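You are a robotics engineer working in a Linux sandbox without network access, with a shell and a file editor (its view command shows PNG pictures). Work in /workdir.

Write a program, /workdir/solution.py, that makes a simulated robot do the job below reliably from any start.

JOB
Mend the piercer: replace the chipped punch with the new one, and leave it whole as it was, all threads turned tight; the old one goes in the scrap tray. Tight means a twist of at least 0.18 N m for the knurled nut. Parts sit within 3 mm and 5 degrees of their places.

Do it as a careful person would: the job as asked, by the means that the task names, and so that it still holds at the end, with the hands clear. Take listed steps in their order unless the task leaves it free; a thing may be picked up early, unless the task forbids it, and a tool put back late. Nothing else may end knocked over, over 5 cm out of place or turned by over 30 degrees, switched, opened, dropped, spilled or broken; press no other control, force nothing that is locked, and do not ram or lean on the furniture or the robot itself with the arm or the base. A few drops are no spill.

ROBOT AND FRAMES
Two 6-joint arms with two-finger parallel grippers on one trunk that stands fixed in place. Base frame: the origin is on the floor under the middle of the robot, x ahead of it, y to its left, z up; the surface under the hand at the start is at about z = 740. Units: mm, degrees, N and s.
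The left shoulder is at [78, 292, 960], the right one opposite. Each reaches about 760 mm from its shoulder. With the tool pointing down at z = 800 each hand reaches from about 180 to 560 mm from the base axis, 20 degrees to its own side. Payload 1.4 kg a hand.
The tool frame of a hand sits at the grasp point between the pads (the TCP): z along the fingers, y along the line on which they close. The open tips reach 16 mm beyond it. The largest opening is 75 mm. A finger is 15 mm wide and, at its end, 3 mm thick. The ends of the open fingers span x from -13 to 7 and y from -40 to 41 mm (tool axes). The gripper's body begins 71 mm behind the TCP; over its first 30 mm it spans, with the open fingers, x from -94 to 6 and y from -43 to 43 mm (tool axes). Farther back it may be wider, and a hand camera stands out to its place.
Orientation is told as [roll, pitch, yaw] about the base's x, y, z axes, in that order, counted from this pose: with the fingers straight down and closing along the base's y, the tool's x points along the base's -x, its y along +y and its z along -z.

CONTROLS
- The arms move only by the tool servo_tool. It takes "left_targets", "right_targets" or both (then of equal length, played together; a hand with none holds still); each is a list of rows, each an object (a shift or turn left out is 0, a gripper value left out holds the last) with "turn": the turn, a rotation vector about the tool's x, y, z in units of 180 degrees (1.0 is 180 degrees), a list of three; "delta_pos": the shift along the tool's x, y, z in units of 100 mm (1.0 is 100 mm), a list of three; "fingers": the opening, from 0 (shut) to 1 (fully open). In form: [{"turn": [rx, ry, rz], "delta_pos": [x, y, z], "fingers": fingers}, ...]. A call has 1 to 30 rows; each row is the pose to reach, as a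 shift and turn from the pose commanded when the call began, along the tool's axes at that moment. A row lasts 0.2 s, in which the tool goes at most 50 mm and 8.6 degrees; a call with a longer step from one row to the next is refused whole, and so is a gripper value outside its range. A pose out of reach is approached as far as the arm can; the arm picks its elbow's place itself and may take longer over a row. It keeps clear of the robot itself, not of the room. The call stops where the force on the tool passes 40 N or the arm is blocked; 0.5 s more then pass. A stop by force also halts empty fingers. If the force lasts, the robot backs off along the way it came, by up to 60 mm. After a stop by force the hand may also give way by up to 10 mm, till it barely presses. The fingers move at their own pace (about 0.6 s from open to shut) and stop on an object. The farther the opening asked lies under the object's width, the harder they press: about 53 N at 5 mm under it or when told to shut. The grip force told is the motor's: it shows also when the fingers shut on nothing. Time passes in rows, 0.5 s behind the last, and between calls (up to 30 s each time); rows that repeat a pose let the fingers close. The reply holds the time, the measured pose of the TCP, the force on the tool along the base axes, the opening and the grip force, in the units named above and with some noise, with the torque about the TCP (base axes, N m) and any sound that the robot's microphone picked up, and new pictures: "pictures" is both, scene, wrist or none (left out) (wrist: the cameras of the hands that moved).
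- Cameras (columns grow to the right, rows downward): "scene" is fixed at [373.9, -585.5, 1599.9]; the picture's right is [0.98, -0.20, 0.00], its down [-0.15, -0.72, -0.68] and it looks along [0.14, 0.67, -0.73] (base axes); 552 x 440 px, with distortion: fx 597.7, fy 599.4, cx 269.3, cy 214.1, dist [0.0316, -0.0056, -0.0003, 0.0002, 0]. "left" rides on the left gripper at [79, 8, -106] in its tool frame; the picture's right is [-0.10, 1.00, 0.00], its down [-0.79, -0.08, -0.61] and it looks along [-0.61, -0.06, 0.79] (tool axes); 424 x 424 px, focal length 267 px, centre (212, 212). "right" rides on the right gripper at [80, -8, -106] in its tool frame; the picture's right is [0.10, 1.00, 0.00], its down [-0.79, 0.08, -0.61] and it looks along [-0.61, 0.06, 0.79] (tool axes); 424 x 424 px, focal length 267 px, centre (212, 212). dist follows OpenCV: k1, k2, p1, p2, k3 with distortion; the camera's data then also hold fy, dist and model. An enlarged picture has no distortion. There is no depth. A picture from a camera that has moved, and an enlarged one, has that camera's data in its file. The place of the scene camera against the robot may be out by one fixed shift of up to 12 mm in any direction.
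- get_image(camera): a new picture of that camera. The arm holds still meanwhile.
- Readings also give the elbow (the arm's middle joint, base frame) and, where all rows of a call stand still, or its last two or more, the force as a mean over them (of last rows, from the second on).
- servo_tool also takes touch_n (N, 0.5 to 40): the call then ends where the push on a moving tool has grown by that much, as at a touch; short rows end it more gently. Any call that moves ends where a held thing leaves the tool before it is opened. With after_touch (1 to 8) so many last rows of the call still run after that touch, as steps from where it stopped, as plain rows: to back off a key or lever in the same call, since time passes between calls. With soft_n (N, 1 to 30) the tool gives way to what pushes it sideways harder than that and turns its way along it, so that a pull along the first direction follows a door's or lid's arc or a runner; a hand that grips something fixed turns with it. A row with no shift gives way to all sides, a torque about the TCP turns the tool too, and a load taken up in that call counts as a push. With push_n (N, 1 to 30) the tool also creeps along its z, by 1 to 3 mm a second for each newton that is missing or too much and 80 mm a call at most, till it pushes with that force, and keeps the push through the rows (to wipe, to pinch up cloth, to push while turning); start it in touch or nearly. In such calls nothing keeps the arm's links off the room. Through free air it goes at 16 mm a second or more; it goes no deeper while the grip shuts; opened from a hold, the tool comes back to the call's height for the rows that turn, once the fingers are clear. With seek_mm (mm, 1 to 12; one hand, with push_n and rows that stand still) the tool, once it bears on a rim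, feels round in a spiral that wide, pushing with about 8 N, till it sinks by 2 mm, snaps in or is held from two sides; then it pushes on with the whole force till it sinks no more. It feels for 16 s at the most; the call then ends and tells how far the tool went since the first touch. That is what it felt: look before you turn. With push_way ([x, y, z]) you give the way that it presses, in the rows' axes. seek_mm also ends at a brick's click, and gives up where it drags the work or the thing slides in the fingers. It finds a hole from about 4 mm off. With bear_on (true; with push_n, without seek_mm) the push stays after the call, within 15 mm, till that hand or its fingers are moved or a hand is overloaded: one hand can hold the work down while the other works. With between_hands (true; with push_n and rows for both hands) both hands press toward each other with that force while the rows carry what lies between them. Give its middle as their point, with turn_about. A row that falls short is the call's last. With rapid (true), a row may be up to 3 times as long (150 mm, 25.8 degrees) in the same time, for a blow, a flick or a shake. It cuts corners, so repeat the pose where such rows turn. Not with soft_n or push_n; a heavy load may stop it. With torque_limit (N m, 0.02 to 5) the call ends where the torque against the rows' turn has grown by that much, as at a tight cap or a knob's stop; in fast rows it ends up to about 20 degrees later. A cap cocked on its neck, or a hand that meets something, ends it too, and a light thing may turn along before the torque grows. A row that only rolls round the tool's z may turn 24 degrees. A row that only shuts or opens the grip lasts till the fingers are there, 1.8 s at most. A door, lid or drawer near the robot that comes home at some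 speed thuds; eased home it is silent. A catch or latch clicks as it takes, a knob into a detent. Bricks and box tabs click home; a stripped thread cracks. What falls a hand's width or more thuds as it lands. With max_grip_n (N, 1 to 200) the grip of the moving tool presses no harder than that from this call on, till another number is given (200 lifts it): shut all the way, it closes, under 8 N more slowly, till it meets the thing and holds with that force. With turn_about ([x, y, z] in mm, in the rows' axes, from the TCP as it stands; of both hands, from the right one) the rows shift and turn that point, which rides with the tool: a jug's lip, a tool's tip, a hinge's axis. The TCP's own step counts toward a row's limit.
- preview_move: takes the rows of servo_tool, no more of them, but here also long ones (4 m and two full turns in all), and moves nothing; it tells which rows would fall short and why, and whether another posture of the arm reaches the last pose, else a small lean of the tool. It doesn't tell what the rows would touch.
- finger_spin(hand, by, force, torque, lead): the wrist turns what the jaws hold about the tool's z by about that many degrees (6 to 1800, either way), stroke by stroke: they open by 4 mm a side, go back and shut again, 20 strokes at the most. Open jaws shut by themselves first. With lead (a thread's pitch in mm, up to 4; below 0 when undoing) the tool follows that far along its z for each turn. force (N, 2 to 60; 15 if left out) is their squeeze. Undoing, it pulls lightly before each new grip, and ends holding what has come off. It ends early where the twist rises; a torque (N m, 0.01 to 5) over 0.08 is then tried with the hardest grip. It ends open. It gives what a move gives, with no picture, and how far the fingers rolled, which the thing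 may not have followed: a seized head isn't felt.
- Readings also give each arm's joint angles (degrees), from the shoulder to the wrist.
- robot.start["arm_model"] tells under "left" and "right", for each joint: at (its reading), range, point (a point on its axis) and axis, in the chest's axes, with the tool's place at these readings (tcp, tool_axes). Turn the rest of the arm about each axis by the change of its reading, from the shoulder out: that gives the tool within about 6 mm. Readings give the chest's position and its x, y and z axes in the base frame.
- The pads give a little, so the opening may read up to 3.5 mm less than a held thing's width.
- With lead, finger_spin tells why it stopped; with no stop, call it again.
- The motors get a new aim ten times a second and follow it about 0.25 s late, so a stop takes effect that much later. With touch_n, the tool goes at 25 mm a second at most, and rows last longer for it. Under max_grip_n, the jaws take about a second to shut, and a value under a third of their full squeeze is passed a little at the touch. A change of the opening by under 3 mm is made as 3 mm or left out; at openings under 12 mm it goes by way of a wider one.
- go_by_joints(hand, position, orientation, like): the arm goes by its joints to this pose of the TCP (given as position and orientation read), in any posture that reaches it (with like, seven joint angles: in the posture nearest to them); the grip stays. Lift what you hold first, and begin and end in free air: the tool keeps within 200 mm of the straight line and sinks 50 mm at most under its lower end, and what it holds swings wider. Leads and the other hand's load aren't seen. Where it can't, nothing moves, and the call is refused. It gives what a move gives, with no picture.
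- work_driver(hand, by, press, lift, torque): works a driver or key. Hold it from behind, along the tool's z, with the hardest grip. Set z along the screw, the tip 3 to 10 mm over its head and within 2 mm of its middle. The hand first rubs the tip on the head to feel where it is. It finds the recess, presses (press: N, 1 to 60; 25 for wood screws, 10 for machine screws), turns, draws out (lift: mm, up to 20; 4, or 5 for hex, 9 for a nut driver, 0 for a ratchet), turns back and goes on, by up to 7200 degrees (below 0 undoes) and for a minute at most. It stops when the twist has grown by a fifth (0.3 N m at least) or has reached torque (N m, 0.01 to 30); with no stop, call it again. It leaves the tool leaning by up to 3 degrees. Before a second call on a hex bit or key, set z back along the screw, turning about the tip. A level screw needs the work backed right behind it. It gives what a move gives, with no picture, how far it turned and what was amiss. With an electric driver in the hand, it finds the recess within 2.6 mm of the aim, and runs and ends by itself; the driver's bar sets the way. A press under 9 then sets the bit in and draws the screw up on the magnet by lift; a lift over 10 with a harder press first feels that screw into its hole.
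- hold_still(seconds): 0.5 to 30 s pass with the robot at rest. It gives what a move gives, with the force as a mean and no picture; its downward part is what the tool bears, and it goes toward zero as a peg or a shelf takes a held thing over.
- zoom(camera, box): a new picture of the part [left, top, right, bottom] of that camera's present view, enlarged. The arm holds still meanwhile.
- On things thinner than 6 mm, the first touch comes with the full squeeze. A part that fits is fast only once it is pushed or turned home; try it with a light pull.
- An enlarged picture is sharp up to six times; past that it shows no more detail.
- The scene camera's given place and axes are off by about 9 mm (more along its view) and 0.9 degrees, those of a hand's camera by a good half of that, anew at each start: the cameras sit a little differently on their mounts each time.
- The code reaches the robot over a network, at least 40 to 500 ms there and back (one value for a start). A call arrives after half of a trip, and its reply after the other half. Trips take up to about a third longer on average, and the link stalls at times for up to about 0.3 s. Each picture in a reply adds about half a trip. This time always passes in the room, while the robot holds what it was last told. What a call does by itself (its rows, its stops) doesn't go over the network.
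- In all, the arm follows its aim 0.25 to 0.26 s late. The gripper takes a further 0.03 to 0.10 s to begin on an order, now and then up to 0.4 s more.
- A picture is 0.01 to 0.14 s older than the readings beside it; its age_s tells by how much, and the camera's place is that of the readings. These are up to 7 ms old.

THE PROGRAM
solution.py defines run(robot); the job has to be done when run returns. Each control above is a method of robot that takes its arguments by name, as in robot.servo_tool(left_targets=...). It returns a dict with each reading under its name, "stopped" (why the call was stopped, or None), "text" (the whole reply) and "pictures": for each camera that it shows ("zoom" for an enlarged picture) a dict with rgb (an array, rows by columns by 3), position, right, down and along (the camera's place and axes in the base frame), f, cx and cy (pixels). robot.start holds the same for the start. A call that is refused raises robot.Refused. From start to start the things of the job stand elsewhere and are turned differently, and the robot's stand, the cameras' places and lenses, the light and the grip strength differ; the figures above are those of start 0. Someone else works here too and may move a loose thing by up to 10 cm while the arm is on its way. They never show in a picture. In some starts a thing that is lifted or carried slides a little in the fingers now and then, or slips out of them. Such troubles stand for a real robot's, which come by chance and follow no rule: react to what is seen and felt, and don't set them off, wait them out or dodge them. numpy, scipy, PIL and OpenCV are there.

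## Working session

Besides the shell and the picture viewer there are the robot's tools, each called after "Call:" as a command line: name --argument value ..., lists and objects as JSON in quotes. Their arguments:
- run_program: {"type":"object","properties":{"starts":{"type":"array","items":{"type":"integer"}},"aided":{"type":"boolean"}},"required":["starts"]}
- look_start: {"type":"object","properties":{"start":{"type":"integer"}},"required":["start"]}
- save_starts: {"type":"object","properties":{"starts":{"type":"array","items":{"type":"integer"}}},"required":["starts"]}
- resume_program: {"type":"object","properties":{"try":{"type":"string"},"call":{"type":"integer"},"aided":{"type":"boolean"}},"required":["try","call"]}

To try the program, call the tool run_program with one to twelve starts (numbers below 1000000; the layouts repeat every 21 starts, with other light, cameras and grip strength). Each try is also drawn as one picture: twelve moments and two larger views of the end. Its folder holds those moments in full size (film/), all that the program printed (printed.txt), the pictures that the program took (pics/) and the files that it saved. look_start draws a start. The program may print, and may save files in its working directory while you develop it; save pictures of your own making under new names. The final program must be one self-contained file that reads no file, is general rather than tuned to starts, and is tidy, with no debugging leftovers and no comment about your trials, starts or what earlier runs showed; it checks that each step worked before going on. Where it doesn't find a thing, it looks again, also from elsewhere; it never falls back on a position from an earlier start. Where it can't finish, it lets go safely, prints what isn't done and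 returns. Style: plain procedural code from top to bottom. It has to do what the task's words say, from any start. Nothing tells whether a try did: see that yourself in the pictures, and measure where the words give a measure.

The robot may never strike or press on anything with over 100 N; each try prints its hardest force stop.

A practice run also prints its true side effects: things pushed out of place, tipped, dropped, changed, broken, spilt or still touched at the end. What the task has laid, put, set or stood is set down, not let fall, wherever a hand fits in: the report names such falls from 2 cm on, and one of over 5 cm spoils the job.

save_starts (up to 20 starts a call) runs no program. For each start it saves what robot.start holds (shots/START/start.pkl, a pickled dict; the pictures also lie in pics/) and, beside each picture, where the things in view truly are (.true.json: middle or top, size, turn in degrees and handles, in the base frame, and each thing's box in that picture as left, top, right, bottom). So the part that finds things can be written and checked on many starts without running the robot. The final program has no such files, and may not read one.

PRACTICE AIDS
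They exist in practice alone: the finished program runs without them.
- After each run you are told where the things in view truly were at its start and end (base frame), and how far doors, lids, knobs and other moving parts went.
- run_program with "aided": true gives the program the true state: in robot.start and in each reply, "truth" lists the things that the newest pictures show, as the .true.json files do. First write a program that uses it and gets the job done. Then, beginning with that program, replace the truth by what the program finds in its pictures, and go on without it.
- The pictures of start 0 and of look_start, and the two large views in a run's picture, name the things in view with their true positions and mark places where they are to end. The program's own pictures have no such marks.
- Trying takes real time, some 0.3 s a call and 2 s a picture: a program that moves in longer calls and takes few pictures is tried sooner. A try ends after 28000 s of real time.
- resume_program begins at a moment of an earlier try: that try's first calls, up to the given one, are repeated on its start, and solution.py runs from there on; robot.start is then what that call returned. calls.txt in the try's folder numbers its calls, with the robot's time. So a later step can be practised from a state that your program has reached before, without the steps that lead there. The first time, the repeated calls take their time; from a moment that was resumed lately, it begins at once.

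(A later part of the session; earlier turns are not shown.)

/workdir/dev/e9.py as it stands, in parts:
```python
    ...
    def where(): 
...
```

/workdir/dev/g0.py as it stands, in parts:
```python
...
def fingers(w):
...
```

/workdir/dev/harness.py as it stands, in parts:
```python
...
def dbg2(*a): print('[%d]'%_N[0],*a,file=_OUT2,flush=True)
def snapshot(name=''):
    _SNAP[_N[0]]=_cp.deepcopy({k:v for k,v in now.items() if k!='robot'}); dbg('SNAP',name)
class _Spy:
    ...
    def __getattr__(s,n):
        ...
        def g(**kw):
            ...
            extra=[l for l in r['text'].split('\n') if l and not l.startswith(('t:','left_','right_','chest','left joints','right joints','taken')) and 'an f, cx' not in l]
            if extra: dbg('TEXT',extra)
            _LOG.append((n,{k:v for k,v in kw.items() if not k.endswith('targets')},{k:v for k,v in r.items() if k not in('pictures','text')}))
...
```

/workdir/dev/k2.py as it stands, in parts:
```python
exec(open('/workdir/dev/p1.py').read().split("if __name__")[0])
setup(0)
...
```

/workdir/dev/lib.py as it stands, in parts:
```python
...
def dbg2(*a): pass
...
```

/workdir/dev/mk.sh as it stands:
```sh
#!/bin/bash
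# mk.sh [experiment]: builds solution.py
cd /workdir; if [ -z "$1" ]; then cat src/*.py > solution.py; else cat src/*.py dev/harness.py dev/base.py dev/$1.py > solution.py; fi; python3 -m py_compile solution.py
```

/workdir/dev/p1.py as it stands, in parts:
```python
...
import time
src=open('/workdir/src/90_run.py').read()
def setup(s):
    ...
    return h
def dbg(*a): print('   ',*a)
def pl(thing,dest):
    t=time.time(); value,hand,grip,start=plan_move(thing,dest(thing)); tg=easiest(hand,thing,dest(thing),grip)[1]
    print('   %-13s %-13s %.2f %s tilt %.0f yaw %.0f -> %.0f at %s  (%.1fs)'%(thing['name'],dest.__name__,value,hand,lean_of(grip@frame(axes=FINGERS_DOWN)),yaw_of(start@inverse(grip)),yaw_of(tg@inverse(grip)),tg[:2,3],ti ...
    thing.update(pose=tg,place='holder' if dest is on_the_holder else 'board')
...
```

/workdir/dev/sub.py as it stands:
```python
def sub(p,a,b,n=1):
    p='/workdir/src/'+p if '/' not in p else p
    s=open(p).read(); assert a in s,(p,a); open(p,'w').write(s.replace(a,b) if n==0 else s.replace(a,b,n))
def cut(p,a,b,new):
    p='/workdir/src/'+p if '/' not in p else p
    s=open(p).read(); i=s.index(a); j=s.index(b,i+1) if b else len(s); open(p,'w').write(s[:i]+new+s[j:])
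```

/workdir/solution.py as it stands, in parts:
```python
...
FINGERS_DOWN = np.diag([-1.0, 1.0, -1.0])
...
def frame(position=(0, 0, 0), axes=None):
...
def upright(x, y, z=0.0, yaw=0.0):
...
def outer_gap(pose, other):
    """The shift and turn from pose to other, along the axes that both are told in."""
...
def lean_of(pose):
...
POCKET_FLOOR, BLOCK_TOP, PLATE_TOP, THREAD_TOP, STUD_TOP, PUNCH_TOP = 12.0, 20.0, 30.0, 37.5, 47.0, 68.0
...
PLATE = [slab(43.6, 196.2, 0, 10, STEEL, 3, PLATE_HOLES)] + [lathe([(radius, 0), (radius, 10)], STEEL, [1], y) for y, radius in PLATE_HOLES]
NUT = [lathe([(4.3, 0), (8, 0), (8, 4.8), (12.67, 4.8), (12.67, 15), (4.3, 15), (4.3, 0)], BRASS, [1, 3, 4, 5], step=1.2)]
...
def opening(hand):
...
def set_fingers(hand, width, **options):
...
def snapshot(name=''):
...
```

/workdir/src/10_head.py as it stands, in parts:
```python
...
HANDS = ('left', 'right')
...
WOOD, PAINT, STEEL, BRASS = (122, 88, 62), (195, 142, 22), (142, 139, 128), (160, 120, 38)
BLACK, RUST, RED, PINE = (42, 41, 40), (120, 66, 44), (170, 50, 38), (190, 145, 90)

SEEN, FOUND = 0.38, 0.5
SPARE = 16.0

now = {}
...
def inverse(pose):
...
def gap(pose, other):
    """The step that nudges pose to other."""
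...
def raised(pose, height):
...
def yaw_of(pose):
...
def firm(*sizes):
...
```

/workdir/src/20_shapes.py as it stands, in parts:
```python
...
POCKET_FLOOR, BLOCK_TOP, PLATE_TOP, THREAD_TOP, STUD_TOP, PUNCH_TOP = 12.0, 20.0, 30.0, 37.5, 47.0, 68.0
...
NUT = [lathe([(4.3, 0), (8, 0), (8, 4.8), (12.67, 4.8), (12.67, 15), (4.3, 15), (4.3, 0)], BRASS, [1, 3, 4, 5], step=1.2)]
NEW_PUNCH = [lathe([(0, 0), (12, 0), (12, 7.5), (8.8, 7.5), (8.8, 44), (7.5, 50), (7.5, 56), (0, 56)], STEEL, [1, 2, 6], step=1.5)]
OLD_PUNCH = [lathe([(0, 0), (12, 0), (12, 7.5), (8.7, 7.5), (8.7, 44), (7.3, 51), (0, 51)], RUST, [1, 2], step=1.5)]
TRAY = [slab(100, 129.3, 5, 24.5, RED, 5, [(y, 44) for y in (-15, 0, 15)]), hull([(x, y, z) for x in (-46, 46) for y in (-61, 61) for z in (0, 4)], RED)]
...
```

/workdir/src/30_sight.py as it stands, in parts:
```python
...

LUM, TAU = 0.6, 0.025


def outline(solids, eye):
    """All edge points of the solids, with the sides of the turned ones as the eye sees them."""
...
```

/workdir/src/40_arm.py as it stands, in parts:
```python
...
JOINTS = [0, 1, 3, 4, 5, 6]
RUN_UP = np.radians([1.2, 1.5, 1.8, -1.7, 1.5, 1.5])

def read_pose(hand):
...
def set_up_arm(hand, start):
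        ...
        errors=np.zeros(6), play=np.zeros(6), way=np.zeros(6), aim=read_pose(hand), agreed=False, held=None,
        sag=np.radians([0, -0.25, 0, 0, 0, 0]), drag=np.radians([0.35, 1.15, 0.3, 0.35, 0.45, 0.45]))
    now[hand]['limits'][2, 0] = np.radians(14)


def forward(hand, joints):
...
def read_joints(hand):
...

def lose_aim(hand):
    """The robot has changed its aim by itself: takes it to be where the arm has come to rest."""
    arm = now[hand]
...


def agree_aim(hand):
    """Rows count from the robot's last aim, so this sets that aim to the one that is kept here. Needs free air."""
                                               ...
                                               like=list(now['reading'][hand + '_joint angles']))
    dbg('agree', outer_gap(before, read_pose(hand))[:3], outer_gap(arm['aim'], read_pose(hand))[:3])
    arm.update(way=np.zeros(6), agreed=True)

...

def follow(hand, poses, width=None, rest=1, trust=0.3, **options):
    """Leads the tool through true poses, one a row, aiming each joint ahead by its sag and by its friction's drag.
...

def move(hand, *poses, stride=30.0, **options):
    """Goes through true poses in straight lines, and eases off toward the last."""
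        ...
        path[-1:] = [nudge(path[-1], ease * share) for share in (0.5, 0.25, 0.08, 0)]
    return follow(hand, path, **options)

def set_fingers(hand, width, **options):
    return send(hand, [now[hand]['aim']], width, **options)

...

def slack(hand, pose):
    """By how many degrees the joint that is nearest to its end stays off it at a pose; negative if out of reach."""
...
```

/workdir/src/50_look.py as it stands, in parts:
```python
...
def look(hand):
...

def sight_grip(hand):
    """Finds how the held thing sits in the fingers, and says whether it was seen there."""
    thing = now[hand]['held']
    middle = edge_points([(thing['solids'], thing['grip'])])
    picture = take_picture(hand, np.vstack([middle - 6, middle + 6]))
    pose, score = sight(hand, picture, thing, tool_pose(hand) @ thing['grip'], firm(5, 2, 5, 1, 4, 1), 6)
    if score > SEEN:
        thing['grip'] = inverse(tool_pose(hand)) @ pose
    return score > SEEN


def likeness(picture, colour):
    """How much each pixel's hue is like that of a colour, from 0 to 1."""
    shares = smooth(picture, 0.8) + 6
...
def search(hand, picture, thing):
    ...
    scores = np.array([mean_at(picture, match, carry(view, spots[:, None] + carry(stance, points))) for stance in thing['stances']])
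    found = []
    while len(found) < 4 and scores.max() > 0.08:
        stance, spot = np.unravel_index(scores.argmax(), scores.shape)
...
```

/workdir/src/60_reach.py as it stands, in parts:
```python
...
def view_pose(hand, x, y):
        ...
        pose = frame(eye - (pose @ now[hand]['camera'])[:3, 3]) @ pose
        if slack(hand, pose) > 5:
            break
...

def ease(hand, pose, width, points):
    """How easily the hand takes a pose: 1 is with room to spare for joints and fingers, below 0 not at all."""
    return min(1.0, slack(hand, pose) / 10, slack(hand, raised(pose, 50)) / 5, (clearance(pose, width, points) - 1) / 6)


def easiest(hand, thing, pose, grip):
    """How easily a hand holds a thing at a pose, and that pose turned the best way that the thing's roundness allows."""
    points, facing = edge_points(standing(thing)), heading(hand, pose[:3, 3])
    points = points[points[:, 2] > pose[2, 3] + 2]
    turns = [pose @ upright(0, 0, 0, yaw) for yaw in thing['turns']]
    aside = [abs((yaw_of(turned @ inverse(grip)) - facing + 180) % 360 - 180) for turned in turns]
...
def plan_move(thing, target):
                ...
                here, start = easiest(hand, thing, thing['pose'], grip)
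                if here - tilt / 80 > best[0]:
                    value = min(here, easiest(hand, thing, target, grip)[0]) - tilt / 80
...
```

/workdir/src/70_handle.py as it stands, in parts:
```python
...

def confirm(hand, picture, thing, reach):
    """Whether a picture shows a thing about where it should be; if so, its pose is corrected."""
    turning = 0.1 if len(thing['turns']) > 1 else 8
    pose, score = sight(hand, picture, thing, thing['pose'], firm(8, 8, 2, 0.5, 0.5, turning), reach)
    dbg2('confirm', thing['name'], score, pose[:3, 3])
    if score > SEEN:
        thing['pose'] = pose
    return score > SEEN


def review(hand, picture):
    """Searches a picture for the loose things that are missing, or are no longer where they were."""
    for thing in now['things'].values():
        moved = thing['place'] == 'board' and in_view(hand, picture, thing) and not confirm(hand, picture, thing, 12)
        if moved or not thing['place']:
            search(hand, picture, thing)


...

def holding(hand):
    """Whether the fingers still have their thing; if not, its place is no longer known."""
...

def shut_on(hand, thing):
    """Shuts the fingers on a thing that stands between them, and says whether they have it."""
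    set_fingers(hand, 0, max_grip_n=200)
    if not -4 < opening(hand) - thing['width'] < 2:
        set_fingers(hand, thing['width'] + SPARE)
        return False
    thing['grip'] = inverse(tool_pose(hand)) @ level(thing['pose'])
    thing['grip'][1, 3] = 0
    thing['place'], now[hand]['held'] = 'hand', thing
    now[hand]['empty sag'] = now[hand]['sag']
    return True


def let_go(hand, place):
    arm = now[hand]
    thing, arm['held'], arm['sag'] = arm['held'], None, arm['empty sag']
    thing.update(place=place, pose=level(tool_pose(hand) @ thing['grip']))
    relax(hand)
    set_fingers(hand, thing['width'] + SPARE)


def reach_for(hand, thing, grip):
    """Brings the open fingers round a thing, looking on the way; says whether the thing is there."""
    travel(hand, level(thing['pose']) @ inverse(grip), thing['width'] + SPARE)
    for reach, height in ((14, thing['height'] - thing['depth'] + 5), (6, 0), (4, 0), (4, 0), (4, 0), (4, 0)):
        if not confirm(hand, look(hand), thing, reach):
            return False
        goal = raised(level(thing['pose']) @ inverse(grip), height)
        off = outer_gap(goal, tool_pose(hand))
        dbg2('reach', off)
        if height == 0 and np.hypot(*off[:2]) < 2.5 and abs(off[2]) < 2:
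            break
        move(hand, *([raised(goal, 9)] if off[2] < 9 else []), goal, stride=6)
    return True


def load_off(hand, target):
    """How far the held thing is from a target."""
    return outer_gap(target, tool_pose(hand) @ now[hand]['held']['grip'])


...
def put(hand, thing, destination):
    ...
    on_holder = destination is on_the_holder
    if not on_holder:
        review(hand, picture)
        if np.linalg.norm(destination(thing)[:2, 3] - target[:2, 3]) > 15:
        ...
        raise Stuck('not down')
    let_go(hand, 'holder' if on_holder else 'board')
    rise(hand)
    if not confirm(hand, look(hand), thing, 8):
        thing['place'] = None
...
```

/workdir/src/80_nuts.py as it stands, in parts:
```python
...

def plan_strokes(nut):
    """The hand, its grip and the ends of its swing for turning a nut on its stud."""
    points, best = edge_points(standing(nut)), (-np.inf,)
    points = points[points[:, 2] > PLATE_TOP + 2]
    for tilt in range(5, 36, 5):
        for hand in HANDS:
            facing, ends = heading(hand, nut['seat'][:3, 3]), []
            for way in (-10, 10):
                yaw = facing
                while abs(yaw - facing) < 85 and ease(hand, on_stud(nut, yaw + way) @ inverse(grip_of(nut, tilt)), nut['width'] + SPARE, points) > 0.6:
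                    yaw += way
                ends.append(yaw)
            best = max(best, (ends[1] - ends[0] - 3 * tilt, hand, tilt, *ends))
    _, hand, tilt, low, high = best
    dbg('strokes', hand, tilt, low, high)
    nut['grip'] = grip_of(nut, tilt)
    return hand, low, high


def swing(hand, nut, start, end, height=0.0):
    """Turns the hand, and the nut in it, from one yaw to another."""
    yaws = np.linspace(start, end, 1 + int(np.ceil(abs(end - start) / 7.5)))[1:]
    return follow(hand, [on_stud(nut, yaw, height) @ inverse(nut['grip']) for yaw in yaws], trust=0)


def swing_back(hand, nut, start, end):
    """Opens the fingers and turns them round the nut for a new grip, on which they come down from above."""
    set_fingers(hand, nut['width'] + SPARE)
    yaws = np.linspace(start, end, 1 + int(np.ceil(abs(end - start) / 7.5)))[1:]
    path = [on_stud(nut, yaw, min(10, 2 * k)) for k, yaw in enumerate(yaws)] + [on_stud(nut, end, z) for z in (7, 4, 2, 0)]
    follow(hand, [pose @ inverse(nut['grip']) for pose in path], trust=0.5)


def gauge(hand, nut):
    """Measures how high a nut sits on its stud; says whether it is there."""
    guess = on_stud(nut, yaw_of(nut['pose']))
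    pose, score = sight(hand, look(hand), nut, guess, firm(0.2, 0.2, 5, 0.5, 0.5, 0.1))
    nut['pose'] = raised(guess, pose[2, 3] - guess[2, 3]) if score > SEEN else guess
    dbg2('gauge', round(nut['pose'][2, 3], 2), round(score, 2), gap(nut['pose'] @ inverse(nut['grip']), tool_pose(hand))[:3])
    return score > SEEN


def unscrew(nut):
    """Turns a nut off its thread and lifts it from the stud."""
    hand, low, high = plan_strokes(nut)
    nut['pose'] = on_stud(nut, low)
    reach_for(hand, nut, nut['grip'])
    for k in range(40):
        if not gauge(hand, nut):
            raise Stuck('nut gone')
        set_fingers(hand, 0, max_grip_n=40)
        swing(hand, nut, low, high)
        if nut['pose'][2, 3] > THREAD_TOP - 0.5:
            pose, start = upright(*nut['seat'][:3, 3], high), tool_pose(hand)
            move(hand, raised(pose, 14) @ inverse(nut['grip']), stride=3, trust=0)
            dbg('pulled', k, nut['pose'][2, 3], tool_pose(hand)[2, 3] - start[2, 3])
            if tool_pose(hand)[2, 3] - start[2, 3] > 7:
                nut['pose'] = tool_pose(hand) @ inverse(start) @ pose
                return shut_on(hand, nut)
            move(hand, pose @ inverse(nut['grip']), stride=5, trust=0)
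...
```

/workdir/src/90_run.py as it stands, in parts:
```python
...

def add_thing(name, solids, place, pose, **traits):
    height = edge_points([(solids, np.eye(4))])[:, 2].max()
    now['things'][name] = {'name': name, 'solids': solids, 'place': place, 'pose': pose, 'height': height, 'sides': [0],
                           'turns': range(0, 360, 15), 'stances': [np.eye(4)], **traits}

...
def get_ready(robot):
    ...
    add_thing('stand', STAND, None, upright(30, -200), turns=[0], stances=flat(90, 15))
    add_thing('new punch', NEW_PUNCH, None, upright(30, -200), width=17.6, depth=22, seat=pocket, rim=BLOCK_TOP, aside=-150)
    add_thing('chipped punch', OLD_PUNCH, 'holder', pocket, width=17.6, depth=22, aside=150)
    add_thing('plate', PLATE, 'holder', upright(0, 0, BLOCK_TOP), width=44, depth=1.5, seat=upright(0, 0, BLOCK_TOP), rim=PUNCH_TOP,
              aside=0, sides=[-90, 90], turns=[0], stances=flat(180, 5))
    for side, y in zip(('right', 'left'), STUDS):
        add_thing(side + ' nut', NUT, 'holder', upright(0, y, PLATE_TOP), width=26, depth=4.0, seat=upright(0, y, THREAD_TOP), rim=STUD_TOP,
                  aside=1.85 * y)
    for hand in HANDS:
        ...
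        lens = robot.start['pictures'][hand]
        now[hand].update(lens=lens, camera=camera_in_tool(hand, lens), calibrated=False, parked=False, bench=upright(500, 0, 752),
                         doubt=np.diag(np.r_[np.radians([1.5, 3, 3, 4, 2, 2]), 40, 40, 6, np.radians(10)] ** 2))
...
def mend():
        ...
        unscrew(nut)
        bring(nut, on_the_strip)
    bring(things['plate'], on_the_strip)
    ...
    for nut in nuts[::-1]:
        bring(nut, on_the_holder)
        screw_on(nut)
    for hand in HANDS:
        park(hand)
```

```bash
cd /workdir
cat > /tmp/ed.py <<'E'
exec(open('/workdir/dev/sub.py').read())
sub('10_head.py',"(120, 66, 44)","(128, 52, 30)")
sub('20_shapes.py',"(8.8, 7.5), (8.8, 44), (7.5, 50), (7.5, 56), (0, 56)]","(8.75, 7.5), (8.75, 42), (7.9, 48), (7.8, 56), (0, 56)]")
sub('20_shapes.py',"(8.7, 7.5), (8.7, 44), (7.3, 51), (0, 51)]","(8.75, 7.5), (8.75, 42), (7.8, 51), (0, 51)]")
sub('30_sight.py',"LUM, TAU = 0.6, 0.025\n\n\n","")
sub('30_sight.py',"LUM *","0.6 *"); sub('30_sight.py',"TAU","FAINT_EDGE",0)
sub('10_head.py',"SEEN, FOUND = 0.38, 0.5\nSPARE = 16.0\n","""FAINT_EDGE = 0.025          # the relative change of colour at which an edge counts half
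SEEN, FOUND = 0.38, 0.5     # the share of its edges that shows a thing where it is expected, and anywhere else
SPARE = 16.0                # how much wider than a thing the fingers open
""")
A='40_arm.py'
sub(A,"RUN_UP = np.radians([1.2, 1.5, 1.8, -1.7, 1.5, 1.5])","STIFFNESS = np.array([80e3, 80e3, 80e3, 10e3, 10e3, 10e3])\nRUN_UP = np.radians([1.4, 0, 0, 0, 3.2, 2.0])")
sub(A,"sag=np.radians([0, -0.25, 0, 0, 0, 0]), drag=np.radians([0.35, 1.15, 0.3, 0.35, 0.45, 0.45]))","sag=np.radians([0, -0.25, 0, 0, 0, 0]), drag=np.radians([0.27, 1.1, 0.35, 0.5, 0.5, 0.42]))")
sub(A,"np.radians(14)","np.radians(23)")
cut(A,"def lose_aim","def agree_aim",'''def aim_for(hand, joints, way=0):
    """The aim at which the joints come to these readings, against their sag, their load and the drag of going that way."""
    arm = now[hand]
    load = forward(hand, joints)[1][2] * arm['held']['weight'] / STIFFNESS if arm['held'] else 0
    return forward(hand, joints + arm['sag'] + load + way * arm['drag'])[0]


''')
sub(A,"""            lose_aim(hand)
            return False""","""            arm.update(aim=read_pose(hand), way=np.zeros(6), agreed=False)
            return False""")
cut(A,"def follow","def move",'''def follow(hand, poses, width=None, trust=0.3):
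    """Leads the tool through true poses, one a row.

    What a joint falls short at the end is learnt with that trust; it is 0 for a move that may touch something.
    """
    arm = now[hand]
    joints = turning = read_joints(hand)
    aims, way, run = [], arm['way'], np.zeros(6)
    for pose in poses:
        joints = joints_for(hand, pose, joints)[0]
        step = (joints - turning) * (np.abs(joints - turning) > np.radians(0.15))
        run = np.where(step * way < 0, 0, run) + np.abs(step)
        way, turning = np.where(step, np.sign(step), way), turning + step
        aims.append(aim_for(hand, joints, way))
    arm['way'] = way
    if send(hand, aims + aims[-1:], width) and trust:
        short = np.clip(joints - read_joints(hand), -0.02, 0.02) * (run > np.radians(0.8))
        arm['sag'] = np.clip(arm['sag'] + trust * short, -0.03, 0.03)
        arm['drag'] = np.clip(arm['drag'] + 0.1 * short * way, 0.002, 0.03)
        dbg2('short', np.degrees(joints - read_joints(hand)), way * (run > np.radians(0.8)), 'sag', np.degrees(arm['sag']), 'drag', np.degrees(arm['drag']), 'q3 %.0f' % np.degrees(joints[2]))


def sink(hand, pose, end=0, clear=8, trust=0.5):
    """Comes straight down from well above a pose, to end mm over it. With friction, that repeats better than a short move.

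    The joints that have no part in the descent run up from one side, and are at rest from clear mm over the pose on.
    """
    joints, path = read_joints(hand), []
    for z in np.arange(clear + 28, end - 1, -4):
        joints = joints_for(hand, raised(pose, z), joints)[0]
        path.append(pose_at(hand, joints - RUN_UP * np.clip((z - clear) / 16, 0, 1)))
    start = tool_pose(hand)
    free = raised(start, max(0.0, pose[2, 3] + clear - start[2, 3]))
    follow(hand, between(start, free, 8, 7) + between(free, path[0], 12, 5) + path, trust=trust)


def relax(hand):
    """Aims at where the tool is, so that it presses on nothing."""
    now[hand]['way'] = np.zeros(6)
    send(hand, [aim_for(hand, read_joints(hand))])


''')
sub(A,"    return follow(hand, path, **options)","    follow(hand, path, **options)")
sub(A,"    return send(hand, [now[hand]['aim']], width, **options)","    send(hand, [now[hand]['aim']], width, **options)")
cut(A,"def slack",None,'''def posture(hand, pose):
    """The degrees of room that the tightest joint has at a pose (below 0 if out of reach), and the elbow's bend."""
    arm = now[hand]
    side = np.sign(arm['axes'][0][2])
    facing = heading(hand, pose[:3, 3])
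    near = np.radians([side * facing, 50, 65, 50, 90, side * ((facing - yaw_of(pose) + 180) % 360 - 180)])
    joints, missed = joints_for(hand, pose, near)
    room = np.degrees(np.minimum(joints - arm['limits'][:, 0], arm['limits'][:, 1] - joints)) - 3
    return -missed if missed > 0.5 else room.min(), np.degrees(joints[2])


''')
R='60_reach.py'
sub(R,"if slack(hand, pose) > 5:","if posture(hand, pose)[0] > 10:")
cut(R,"def ease","def easiest",'''def ease(hand, pose, width, points):
    """How easily the hand takes a pose: 1 is with room to spare for joints and fingers, below 0 not at all.

    A stretched arm is hard to place, so it counts for less.
    """
    room, elbow = posture(hand, pose)
    return min(1.0, room / 10, (elbow - 25) / 50, 0.3 + posture(hand, raised(pose, 88))[0] / 15, (clearance(pose, width, points) - 1) / 6)


''')
sub(R,"tilt / 80","tilt / 100",0)
L='50_look.py'
cut(L,"def sight_grip","def likeness",'''def sight_grip(hand):
    """Finds how the held thing sits in the fingers, and says whether it was seen there."""
    thing = now[hand]['held']
    middle, axes = edge_points([(thing['solids'], thing['grip'])]), np.kron(np.eye(2), thing['grip'][:3, :3])
    picture = take_picture(hand, np.vstack([middle - 6, middle + 6]))
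    pose, score = sight(hand, picture, thing, tool_pose(hand) @ thing['grip'], axes.T @ firm(5, 2, 5, 1, 4, 1) @ axes, 6)
    if score > SEEN:
        dbg2('grip', score, gap(thing['grip'], inverse(tool_pose(hand)) @ pose))
        thing['grip'] = inverse(tool_pose(hand)) @ pose
    return score > SEEN


''')
U='90_run.py'
sub(U,"width=17.6, depth=22,","width=17.6, depth=22, weight=1.1,",0)
sub(U,"width=44, depth=1.5,","width=44, depth=1.5, weight=5.3,")
sub(U,"width=26, depth=4.0,","width=26, depth=4.0, weight=0.4,")
E
python3 /tmp/ed.py && grep -n "slack\|settle\|lose_aim\|rest=" src/*.py; sed -i 's/^def dbg(\*a): print/def dbg(*a): print/' dev/p1.py; timeout 550 python3 dev/p1.py 0 19 2>&1 | cut -c1-140
```

```text
src/70_handle.py:116:    lose_aim(hand)
src/70_handle.py:123:        settle(hand, hover @ inverse(thing['grip']))
0 [501.  70. 752.]
    strokes right 25 -17.02639469273179 92.9736053072682
   right nut     on_the_strip  0.74 right tilt 25 yaw 30 -> 30 at [-105. -160.]  (1.2s)
    strokes left 10 -108.30622954026305 11.693770459736953
   left nut      on_the_strip  0.84 left tilt 15 yaw -15 -> -15 at [-105.  160.]  (2.0s)
   plate         on_the_strip  0.54 left tilt 30 yaw -90 -> -90 at [-105.    0.]  (0.3s)
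   chipped punch in_the_tray   0.70 left tilt 20 yaw -60 -> -0 at [ 30. 205.]  (1.9s)
   new punch     on_the_holder 0.27 right tilt 35 yaw 15 -> 75 at [0. 0.]  (4.5s)
   plate         on_the_holder 0.54 left tilt 30 yaw -90 -> -90 at [0. 0.]  (0.2s)
   left nut      on_the_holder 0.84 left tilt 15 yaw -15 -> -15 at [ 0. 84.]  (2.0s)
   right nut     on_the_holder 0.73 right tilt 25 yaw 30 -> 30 at [  0. -84.]  (1.3s)
19 [551. 120. 752.]
    strokes right 5 34.374068027191534 34.374068027191534
   right nut     on_the_strip  0.62 left tilt 35 yaw -15 -> -45 at [-105. -160.]  (2.7s)
    strokes left 15 -81.08755219845308 58.91244780154692
   left nut      on_the_strip  0.79 left tilt 20 yaw -15 -> -0 at [-105.  160.]  (1.6s)
   plate         on_the_strip  0.16 left tilt 35 yaw -90 -> -90 at [-105.    0.]  (0.4s)
   chipped punch in_the_tray   0.52 left tilt 25 yaw -60 -> -0 at [ 30. 205.]  (2.8s)
   new punch     on_the_holder 0.28 left tilt 40 yaw -30 -> -0 at [0. 0.]  (5.0s)
   plate         on_the_holder 0.16 left tilt 35 yaw -90 -> -90 at [0. 0.]  (0.3s)
   left nut      on_the_holder 0.79 left tilt 20 yaw -0 -> -15 at [ 0. 84.]  (1.5s)
   right nut     on_the_holder 0.62 left tilt 35 yaw -45 -> -15 at [  0. -84.]  (2.9s)
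```

```bash
cd /workdir && cat > /tmp/ed.py <<'E'
exec(open('/workdir/dev/sub.py').read())
R='60_reach.py'
cut(R,"def ease","def easiest",'''def ease(hand, pose, width, points, lift=88):
    """How easily the hand takes a pose and rises from it: 1 is with room to spare for joints and fingers, below 0 not at all.

    A stretched arm is hard to place, so it counts for less.
    """
    room, elbow = posture(hand, pose)
    return min(room / 10, np.interp(elbow, (25, 42, 75), (0, 0.6, 1)), 0.6 + posture(hand, raised(pose, lift))[0] / 15,
               (clearance(pose, width, points) - 1) / 6)


''')
N='80_nuts.py'
cut(N,"def plan_strokes","def swing(",'''def plan_strokes(nut):
    """The hand and the ends of its swing for turning a nut on its stud; the nut gets the grip for that."""
    points, best = edge_points(standing(nut)), (-np.inf,)
    points = points[points[:, 2] > PLATE_TOP + 2]
    for hand in HANDS:
        for tilt in range(5, 41, 5):
            yaws = heading(hand, nut['seat'][:3, 3]) + np.arange(-90, 91, 10)
            eases = [ease(hand, on_stud(nut, yaw) @ inverse(grip_of(nut, tilt)), nut['width'] + SPARE, points, 40) for yaw in yaws]
            for low, high in zip(*np.triu_indices(len(yaws), 3)):
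                least = min(eases[low:high + 1])
                best = max(best, (min(1.5 * least, 0.6 + 0.4 * least) * (high - low + 3) - tilt / 8, hand, tilt, yaws[low], yaws[high]))
    _, hand, tilt, low, high = best
    nut['grip'] = grip_of(nut, tilt)
    dbg('strokes', hand, tilt, round(low), round(high), [round(posture(hand, on_stud(nut, y) @ inverse(nut['grip']))[1]) for y in (low, high)])
    return hand, low, high


''')
sub('/workdir/dev/p1.py',"tg[:2,3],time.time()-t))","tg[:2,3],time.time()-t),'elbow %.0f %.0f'%(posture(hand,start@inverse(grip))[1],posture(hand,tg@inverse(grip))[1]))")
E
python3 /tmp/ed.py; timeout 550 python3 dev/p1.py 0 19 2>&1 | cut -c1-140; python3 - <<'E'
import json
for s in range(21):
    T={t['name']:t for t in json.load(open(f'/workdir/shots/{s}/pics/000_scene.true.json'))['things']}
    print(s,T['retainer plate']['centre'][:2],T.get('new punch',{}).get('centre',[0,0])[:2],T['scrap tray']['centre'][:2],end=' | ')
E
```

```text
0 [501.  70. 752.]
    strokes right 15 -27 93 [41, 41]
   right nut     on_the_strip  0.74 right tilt 25 yaw 30 -> 30 at [-105. -160.]  (1.2s) elbow 75 120
    strokes left 10 -108 72 [71, 71]
   left nut      on_the_strip  0.85 left tilt 10 yaw -15 -> -15 at [-105.  160.]  (2.0s) elbow 72 115
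   plate         on_the_strip  0.54 left tilt 25 yaw -90 -> -90 at [-105.    0.]  (0.3s) elbow 71 107
   chipped punch in_the_tray   0.71 left tilt 20 yaw -60 -> -0 at [ 30. 205.]  (1.9s) elbow 74 88
   new punch     on_the_holder 0.33 right tilt 30 yaw 15 -> 75 at [0. 0.]  (4.6s) elbow 70 52
   plate         on_the_holder 0.54 left tilt 25 yaw -90 -> -90 at [0. 0.]  (0.2s) elbow 107 71
   left nut      on_the_holder 0.84 left tilt 10 yaw -15 -> -15 at [ 0. 84.]  (1.9s) elbow 115 71
   right nut     on_the_holder 0.73 right tilt 25 yaw 30 -> 30 at [  0. -84.]  (1.2s) elbow 120 74
19 [551. 120. 752.]
    strokes right 40 -16 84 [44, 44]
   right nut     on_the_strip  0.62 left tilt 35 yaw -15 -> -45 at [-105. -160.]  (2.7s) elbow 79 97
    strokes left 10 -101 79 [52, 52]
   left nut      on_the_strip  0.79 left tilt 20 yaw -15 -> -0 at [-105.  160.]  (1.6s) elbow 76 116
   plate         on_the_strip  0.30 left tilt 25 yaw -90 -> -90 at [-105.    0.]  (0.3s) elbow 52 98
   chipped punch in_the_tray   0.57 left tilt 25 yaw -60 -> -0 at [ 30. 205.]  (2.7s) elbow 69 77
   new punch     on_the_holder 0.29 left tilt 35 yaw -30 -> -0 at [0. 0.]  (4.9s) elbow 52 91
   plate         on_the_holder 0.30 left tilt 25 yaw -90 -> -90 at [0. 0.]  (0.2s) elbow 98 52
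   left nut      on_the_holder 0.79 left tilt 20 yaw -0 -> -15 at [ 0. 84.]  (1.5s) elbow 116 75
   right nut     on_the_holder 0.62 left tilt 35 yaw -45 -> -15 at [  0. -84.]  (2.5s) elbow 97 79
0 [501.0, 70.0] [608.0, -174.0] [531.0, 275.0] | 1 [501.0, 20.0] [620.0, -138.0] [531.0, 225.0] | 2 [501.0, -80.0] [590.0, -308.0] [531.0, 125.0] | 3 [501.0, 20.0] [583.0, -209.0] [531.0, 225.0] | 4 [501.0, 20.0] [588.0, -204.0] [531.0, 225.0] | 5 [501.0, 70.0] [479.0, -158.0] [531.0, 275.0] | 6 [501.0, 20.0] [606.0, -191.0] [531.0, 225.0] | 7 [501.0, 20.0] [619.0, -153.0] [531.0, 225.0] | 8 [501.0, 70.0] [488.0, -148.0] [531.0, 275.0] | 9 [501.0, 70.0] [539.0, -167.0] [531.0, 275.0] | 10 [501.0, 20.0] [600.0, -180.0] [531.0, 225.0] | 11 [501.0, 70.0] [557.0, -96.0] [529.0, 246.0] | 12 [501.0, 120.0] [614.0, -100.0] [531.0, 325.0] | Traceback (most recent call last):
  File "<stdin>", line 4, in <module>
KeyError: 'centre'
```

```bash
cd /workdir && cat > /tmp/ed.py <<'E'
exec(open('/workdir/dev/sub.py').read())
N='80_nuts.py'; H='70_handle.py'; L='50_look.py'; U='90_run.py'; R='60_reach.py'
sub(N,"min(1.5 * least, 0.6 + 0.4 * least)","min(1.5 * least, 0.3 + 0.7 * least)")
cut(H,"def confirm","def review",'''def confirm(hand, picture, thing, reach):
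    """Whether a picture shows a thing about where it should be; if so, its pose is corrected."""
    guess, loose, high, turning = level(thing['pose']), 8, 2, 8
    if thing['place'] == 'holder':
        guess[:2, 3], loose, high, turning = thing['seat'][:2, 3], thing['play'], 5, 1
        reach *= not now[hand]['sighted']
    firmness = firm(loose, loose, high, 0.5, 0.5, 0.1 if len(thing['turns']) > 1 else turning)
    pose, score = sight(hand, picture, thing, guess, firmness, reach)
    dbg2('confirm', thing['name'], round(score, 2), pose[:3, 3])
    if score > SEEN:
        thing['pose'] = pose
    return score > SEEN


''')
cut(H,"def shut_on",None,'''def shut_on(hand, thing):
    """Shuts the fingers on a thing that stands between them, and says whether they have it."""
    set_fingers(hand, 0, max_grip_n=200)
    if not -4 < opening(hand) - thing['width'] < 2:
        set_fingers(hand, thing['width'] + SPARE)
        return False
    thing['grip'] = inverse(tool_pose(hand)) @ level(thing['pose'])
    thing['grip'][1, 3] = 0
    thing['place'], now[hand]['held'] = 'hand', thing
    return True


def let_go(hand, place):
    thing, now[hand]['held'] = now[hand]['held'], None
    thing.update(place=place, pose=level(tool_pose(hand) @ thing['grip']))
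    relax(hand)
    set_fingers(hand, thing['width'] + SPARE)


def close_in(hand, thing, grip, near):
    """Corrects the place of the open fingers till they are that near to a grip; says whether the thing is there."""
    for _ in range(7):
        if not confirm(hand, look(hand), thing, 6):
            return False
        goal = level(thing['pose']) @ inverse(grip)
        off = outer_gap(goal, tool_pose(hand))
        dbg2('close in', off[:3], np.degrees(off[3:]))
        if np.hypot(*off[:2]) < 1.3 * near and abs(off[2]) < near:
            break
        sink(hand, goal, clear=thing['height'] - thing['depth'])
    return True


def reach_for(hand, thing, grip):
    """Brings the open fingers round a thing, looking on the way; says whether the thing is there."""
    travel(hand, level(thing['pose']) @ inverse(grip), thing['width'] + SPARE)
    if not confirm(hand, look(hand), thing, 14):
        return False
    move(hand, raised(level(thing['pose']) @ inverse(grip), thing['height'] - thing['depth'] + 14), stride=8)
    return close_in(hand, thing, grip, 2.0)


def load_off(hand, target):
    """How far the held thing is from a target."""
    return outer_gap(target, tool_pose(hand) @ now[hand]['held']['grip'])[:3]


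def lower(hand, target, beyond):
    """Lowers the held thing straight down onto a target, aiming somewhat beyond it."""
    goal = target @ inverse(now[hand]['held']['grip'])
    follow(hand, [raised(goal, z) for z in np.arange(-beyond, max(0.0, load_off(hand, target)[2]), 3)[::-1]], trust=0)


def sight_load(hand):
    look(hand)
    return sight_grip(hand)


def fit_in(hand, thing, target):
    """Brings the held thing over its place on the holder and fits it there; says whether it is down.

    Strokes that stop over the rim show how far the arm is off, and the next is aimed against that. One that goes on
    and is held up, bears lightly; after that the aim is varied, too. The plate hides the holder, so it looks from beside it.
    """
    rim = raised(target, thing['rim'] - target[2, 3])
    hides, shift, end, misses = thing['solids'] is PLATE, np.zeros(3), 4, 0
    for stroke in range(18):
        if hides and (stroke == 0 or misses and end < 0):
            sink(hand, frame(shift - (50, 0, 0)) @ rim @ inverse(thing['grip']), 4, trust=0.5 * (stroke == 0))
            sight_load(hand)
        vary = frame(min(2.0, 0.5 * misses) * np.array([np.cos(2.4 * misses), np.sin(2.4 * misses), 0]) * (misses > 1))
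        sink(hand, frame(shift) @ vary @ rim @ inverse(thing['grip']), end, trust=0)
        if not holding(hand):
            return False
        lag = load_off(hand, vary @ raised(rim, end))
        if not hides:
            sight_load(hand)
        off = load_off(hand, rim)
        dbg('stroke', thing['name'], end, 'lag', lag, 'off', off, 'F', now['reading'][hand + '_force'])
        if end < 0 and off[2] < -4:
            for beyond in (8, 20):
                lower(hand, frame(shift) @ target, beyond)
                dbg('home', load_off(hand, target), now['reading'][hand + '_force'])
                if not holding(hand):
                    return False
                if load_off(hand, target)[2] < 2.5:
                    return True
        else:
            shift -= np.clip(lag, -6, 6) * (1, 1, end > 0) * (0.5 if stroke else 0.9)
        misses += end < 0
        end = -12 if np.hypot(*off[:2]) < 3.5 and abs(off[2]) < 9 else 4
    return False


def set_down(hand, thing, target):
    """Lowers the held thing till the board or the tray bears it; says whether it does."""
    move(hand, raised(target, 14) @ inverse(thing['grip']), stride=8)
    for beyond in (10, 20):
        if not holding(hand):
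            return False
        lower(hand, target, beyond)
        dbg('set down', load_off(hand, target), now['reading'][hand + '_force'])
        if load_off(hand, target)[2] > 5 - beyond:
            return True
    return False


def on_the_holder(thing):
    return thing['seat']


def on_the_strip(thing):
    return free_spot(thing, thing['aside'])


def in_the_tray(thing):
    locate(now['things']['tray'])
    return upright(*now['things']['tray']['pose'][:2, 3], 4)


def put(hand, thing, destination):
    """Takes the held thing to its destination and lets go of it there; says whether it is there."""
    target = easiest(hand, thing, destination(thing), thing['grip'])[1]
    travel(hand, target @ inverse(thing['grip']))
    if not holding(hand):
        return False
    picture = look(hand)
    sight_grip(hand)
    on_holder = destination is on_the_holder
    if not on_holder:
        review(hand, picture)
        if np.linalg.norm(destination(thing)[:2, 3] - target[:2, 3]) > 15:
            return False
    if not (fit_in if on_holder else set_down)(hand, thing, target):
        return False
    let_go(hand, 'holder' if on_holder else 'board')
    rise(hand)
    if not confirm(hand, look(hand), thing, 8) or abs(thing['pose'][2, 3] - target[2, 3]) > 4:
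        thing['place'] = None
    dbg('put', thing['name'], thing['place'], thing['pose'][:3, 3])
    return bool(thing['place'])


''')
cut(N,"def swing(",None,'''def swing(hand, nut, start, end, height=0.0):
    """Turns the hand, and the nut in it, from one yaw to another."""
    yaws = np.linspace(start, end, 1 + int(np.ceil(abs(end - start) / 7.5)))[1:]
    follow(hand, [on_stud(nut, yaw, height) @ inverse(nut['grip']) for yaw in yaws], trust=0)


def swing_back(hand, nut, start, end):
    """Opens the fingers and turns them round the nut for a new grip; says whether the nut is seen between them."""
    set_fingers(hand, nut['width'] + SPARE)
    yaws = np.linspace(start, end, 1 + int(np.ceil(abs(end - start) / 7.5)))[1:]
    path = [on_stud(nut, yaw, min(16, 3 * k)) for k, yaw in enumerate(yaws)] + [on_stud(nut, end, z) for z in (16, 12, 8, 4, 0)]
    follow(hand, [pose @ inverse(nut['grip']) for pose in path], trust=0.4)
    nut['pose'] = on_stud(nut, end)
    return close_in(hand, nut, nut['grip'], 3.0)


def twist(hand):
    """The torque with which the hand turns clockwise about its fingers."""
    return -now['reading'][hand + '_wrist_torque'] @ read_pose(hand)[:3, 2]


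def unscrew(nut):
    """Turns a nut off its thread and lifts it on the stud; gives the hand that holds it, or None if it was lost from sight."""
    hand, low, high = plan_strokes(nut)
    nut['pose'] = on_stud(nut, low)
    there = reach_for(hand, nut, nut['grip'])
    for k in range(60):
        if not there:
            return None
        set_fingers(hand, 0, max_grip_n=200 if nut['pose'][2, 3] < PLATE_TOP + 1 else 40)
        swing(hand, nut, low, high)
        if nut['pose'][2, 3] > THREAD_TOP - 2:
            pose, start = on_stud(nut, high), tool_pose(hand)
            move(hand, raised(pose, 15) @ inverse(nut['grip']), stride=3, trust=0)
            dbg2('pulled', k, nut['pose'][2, 3], tool_pose(hand)[2, 3] - start[2, 3], opening(hand))
            if tool_pose(hand)[2, 3] - start[2, 3] > 7 and opening(hand) > nut['width'] - 4:
                dbg('off after', k, nut['pose'][2, 3])
                nut['pose'] = tool_pose(hand) @ inverse(start) @ pose
                return hand if shut_on(hand, nut) else None
        there = swing_back(hand, nut, high, low)
    raise Stuck('the %s does not come off' % nut['name'])


def tighten(hand, nut, start, end):
    """Turns a nut on in small steps with the hardest grip; says whether the twist has shown it to be tight."""
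    set_fingers(hand, 0, max_grip_n=200)
    twists = [twist(hand)]
    for yaw in np.arange(start, end + 3, -4):
        swing(hand, nut, yaw, yaw - 4)
        twists.append(twist(hand))
        nut['pose'] = on_stud(nut, yaw - 4)
        if twists[-1] > 0.45 or np.sum(np.array(twists) > 0.32) >= 3:
            dbg('tight', nut['pose'][2, 3], np.array(twists))
            return True
    dbg('not tight', nut['pose'][2, 3], np.array(twists))
    return False


def screw_on(nut):
    """Runs a nut down its stud and tightens it; says whether it is tight, and not lost from sight."""
    hand, low, high = plan_strokes(nut)
    nut['pose'] = on_stud(nut, high)
    there, heights, hard = reach_for(hand, nut, nut['grip']), [np.inf, np.inf], False
    for k in range(60):
        if not there:
            return False
        heights.append(nut['pose'][2, 3])
        stalled = heights[-1] > heights[-3] - 0.3
        if heights[-1] < PLATE_TOP + 2 and (hard or stalled):
            if tighten(hand, nut, high, low):
                relax(hand)
                set_fingers(hand, nut['width'] + SPARE)
                dbg('heights', np.array(heights[2:]))
                return True
        else:
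            set_fingers(hand, 0, max_grip_n=40 if stalled else 25)
            swing(hand, nut, high, low, -8 if stalled else -2)
            hard = twist(hand) > 0.14
            dbg2('twist', twist(hand))
        there = swing_back(hand, nut, low, high)
    raise Stuck('the %s does not go tight' % nut['name'])


''')
sub(U,"def add_thing",'''def take(thing, destination):
    """Takes hold of a thing with the hand that suits its way; gives that hand, or None if the thing was missed."""
    locate(thing)
    if thing['solids'] is NUT and thing['place'] == 'holder':
        return unscrew(thing)
    value, hand, grip, start = plan_move(thing, destination(thing))
    if value < 0.1:
        value, hand, grip, start = plan_move(thing, on_the_strip(thing))
    dbg('plan', thing['name'], round(value, 2), hand, 'tilt', round(lean_of(grip @ frame(axes=FINGERS_DOWN))), 'yaw', round(yaw_of(start @ inverse(grip))))
    thing['pose'] = start
    return hand if reach_for(hand, thing, grip) and shut_on(hand, thing) else None


def bring(thing, destination):
    """Brings a thing to a destination, by way of the board's near strip if one hand does not reach both ends."""
    for _ in range(10):
        hand = next((hand for hand in HANDS if now[hand]['held'] is thing), None) or take(thing, destination)
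        if not hand:
            dbg('MISSED', thing['name'])
            thing['place'] = None
            continue
        snapshot('took')
        direct = easiest(hand, thing, destination(thing), thing['grip'])[0] > 0.35
        if put(hand, thing, destination if direct else on_the_strip) and (direct or destination is on_the_strip):
            snapshot('put ' + thing['name'])
            return
    raise Stuck('the %s could not be brought to its place' % thing['name'])


def fasten(nut):
    for _ in range(4):
        if nut['place'] != 'holder':
            bring(nut, on_the_holder)
        if screw_on(nut):
            return
        nut['place'] = None
        locate(nut)
    raise Stuck('the %s could not be screwed on' % nut['name'])


def add_thing''')
sub(U,"""        bring(nut, on_the_holder)
        screw_on(nut)
""","        fasten(nut)\n")
sub(U,"        unscrew(nut)\n        bring(nut","        bring(nut")
sub(U,"seat=pocket, rim=BLOCK_TOP,","seat=pocket, play=1, rim=BLOCK_TOP,")
sub(U,"weight=1.1, aside=150","weight=1.1, seat=pocket, play=1, aside=150")
sub(U,"seat=upright(0, 0, BLOCK_TOP), rim","seat=upright(0, 0, BLOCK_TOP), play=1, rim")
sub(U,"seat=upright(0, y, THREAD_TOP), rim","seat=upright(0, y, THREAD_TOP), play=0.2, rim")
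sub(U,"calibrated=False, parked","calibrated=False, sighted=False, parked")
sub(L,"""    found = []
    while len(found) < 4""","""    found = []
    while len(found) < 4""")
sub(H,"""        if moved or not thing['place']:
            search(hand, picture, thing)
""","""        if (moved or not thing['place']) and not on_its_seat(hand, picture, thing):
            search(hand, picture, thing)
""")
sub(H,"def review",'''def on_its_seat(hand, picture, thing):
    """Whether a picture shows a missing part on the holder, where it belongs."""
    if 'seat' not in thing or thing['place'] or not now[hand]['sighted']:
        return False
    turning = 0.1 if len(thing['turns']) > 1 else 1
    pose, score = max((sight(hand, picture, thing, raised(thing['seat'], height), firm(thing['play'], thing['play'], 2, 0.5, 0.5, turning))
                       for height in thing['heights']), key=lambda tried: tried[1])
    dbg('on seat?', thing['name'], round(score, 2), pose[:3, 3])
    if score > FOUND:
        thing.update(place='holder', pose=pose)
    return score > FOUND


def review''')
sub(U,"'stances': [np.eye(4)], **","'stances': [np.eye(4)], 'heights': [0], **")
sub(U,"aside=1.85 * y)","aside=1.85 * y, heights=[0, -3, -6])")
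sub(U,"weight=1.1, seat=pocket, play=1, rim=BLOCK_TOP,","weight=1.1, seat=pocket, play=1, rim=BLOCK_TOP,")
sub(H,"    if 'seat' not in thing or thing['place'] or not now[hand]['sighted']:","    if not thing['near seat'] or thing['place'] or not now[hand]['sighted']:")
sub(U,"'heights': [0], **","'heights': [0], 'near seat': place == 'holder', **")
sub(H,"    let_go(hand, 'holder' if on_holder else 'board')\n","    let_go(hand, 'holder' if on_holder else 'board')\n    thing['near seat'] = on_holder\n")
sub(H,"    if not on_holder:\n        review","    thing['near seat'] = thing['near seat'] or on_holder\n    if not on_holder:\n        review")
sub(H,"    return -now['reading']" if False else "def holding","def holding")
sub(N,"return -now['reading'][hand + '_wrist_torque'] @ read_pose(hand)[:3, 2]","return -np.dot(now['reading'][hand + '_wrist_torque'], read_pose(hand)[:3, 2])")
E
python3 /tmp/ed.py; dev/mk.sh full; python3 -m pyflakes solution.py 2>/dev/null | head; sed -n '/^def mend/,$p' src/90_run.py
```

```text
def mend():
    things = now['things']
    nuts = [things['right nut'], things['left nut']]
    for nut in nuts:
        bring(nut, on_the_strip)
    bring(things['plate'], on_the_strip)
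    bring(things['chipped punch'], in_the_tray)
    bring(things['new punch'], on_the_holder)
    bring(things['plate'], on_the_holder)
    for nut in nuts[::-1]:
        fasten(nut)
    for hand in HANDS:
        park(hand)
```

```bash
cd /workdir && cat > /tmp/ed.py <<'E'
exec(open('/workdir/dev/sub.py').read())
U='90_run.py'
cut(U,"def take","def fasten",'''def take(thing, destination):
    """Takes hold of a thing and gives the hand that has it, or None if it was missed.

    If no hand reaches both ends with ease, the thing is bound for the board's near strip first.
    """
    locate(thing)
    thing['bound for'] = destination
    if thing['solids'] is NUT and thing['place'] == 'holder':
        return unscrew(thing)
    value, hand, grip, start = plan_move(thing, destination(thing))
    if value < 0.12 and thing['pose'][0, 3] > -70:
        thing['bound for'] = on_the_strip
        value, hand, grip, start = plan_move(thing, on_the_strip(thing))
    dbg('plan', thing['name'], thing['bound for'].__name__, round(value, 2), hand, 'tilt', round(lean_of(grip @ frame(axes=FINGERS_DOWN))), 'yaw', round(yaw_of(start @ inverse(grip))))
    thing['pose'] = start
    return hand if reach_for(hand, thing, grip) and shut_on(hand, thing) else None


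def bring(thing, destination):
    """Brings a thing to a destination, and begins anew wherever it is missed or lost."""
    for _ in range(10):
        hand = next((hand for hand in HANDS if now[hand]['held'] is thing), None) or take(thing, destination)
        if not hand:
            dbg('MISSED', thing['name'])
            thing['place'] = None
        elif put(hand, thing, thing['bound for']) and thing['bound for'] is destination:
            return
    raise Stuck('the %s could not be brought to its place' % thing['name'])


''')
sub('/workdir/dev/harness.py',"def snapshot(name=''):\n    _SNAP[_N[0]]=_cp.deepcopy({k:v for k,v in now.items() if k!='robot'}); dbg('SNAP',name)","def snapshot(name=''): pass")
sub('/workdir/dev/harness.py',"if extra: dbg('TEXT',extra)","if extra: dbg('TEXT',str(extra)[:260])")
sub('40_arm.py',"    dbg('agree'","    dbg2('agree'")
E
python3 /tmp/ed.py; dev/mk.sh full; df -h /workdir | tail -1; du -sh runs/019_start0
```

```text
/dev/vda        252G  2.6G   79G   4% /
172M	runs/019_start0
```

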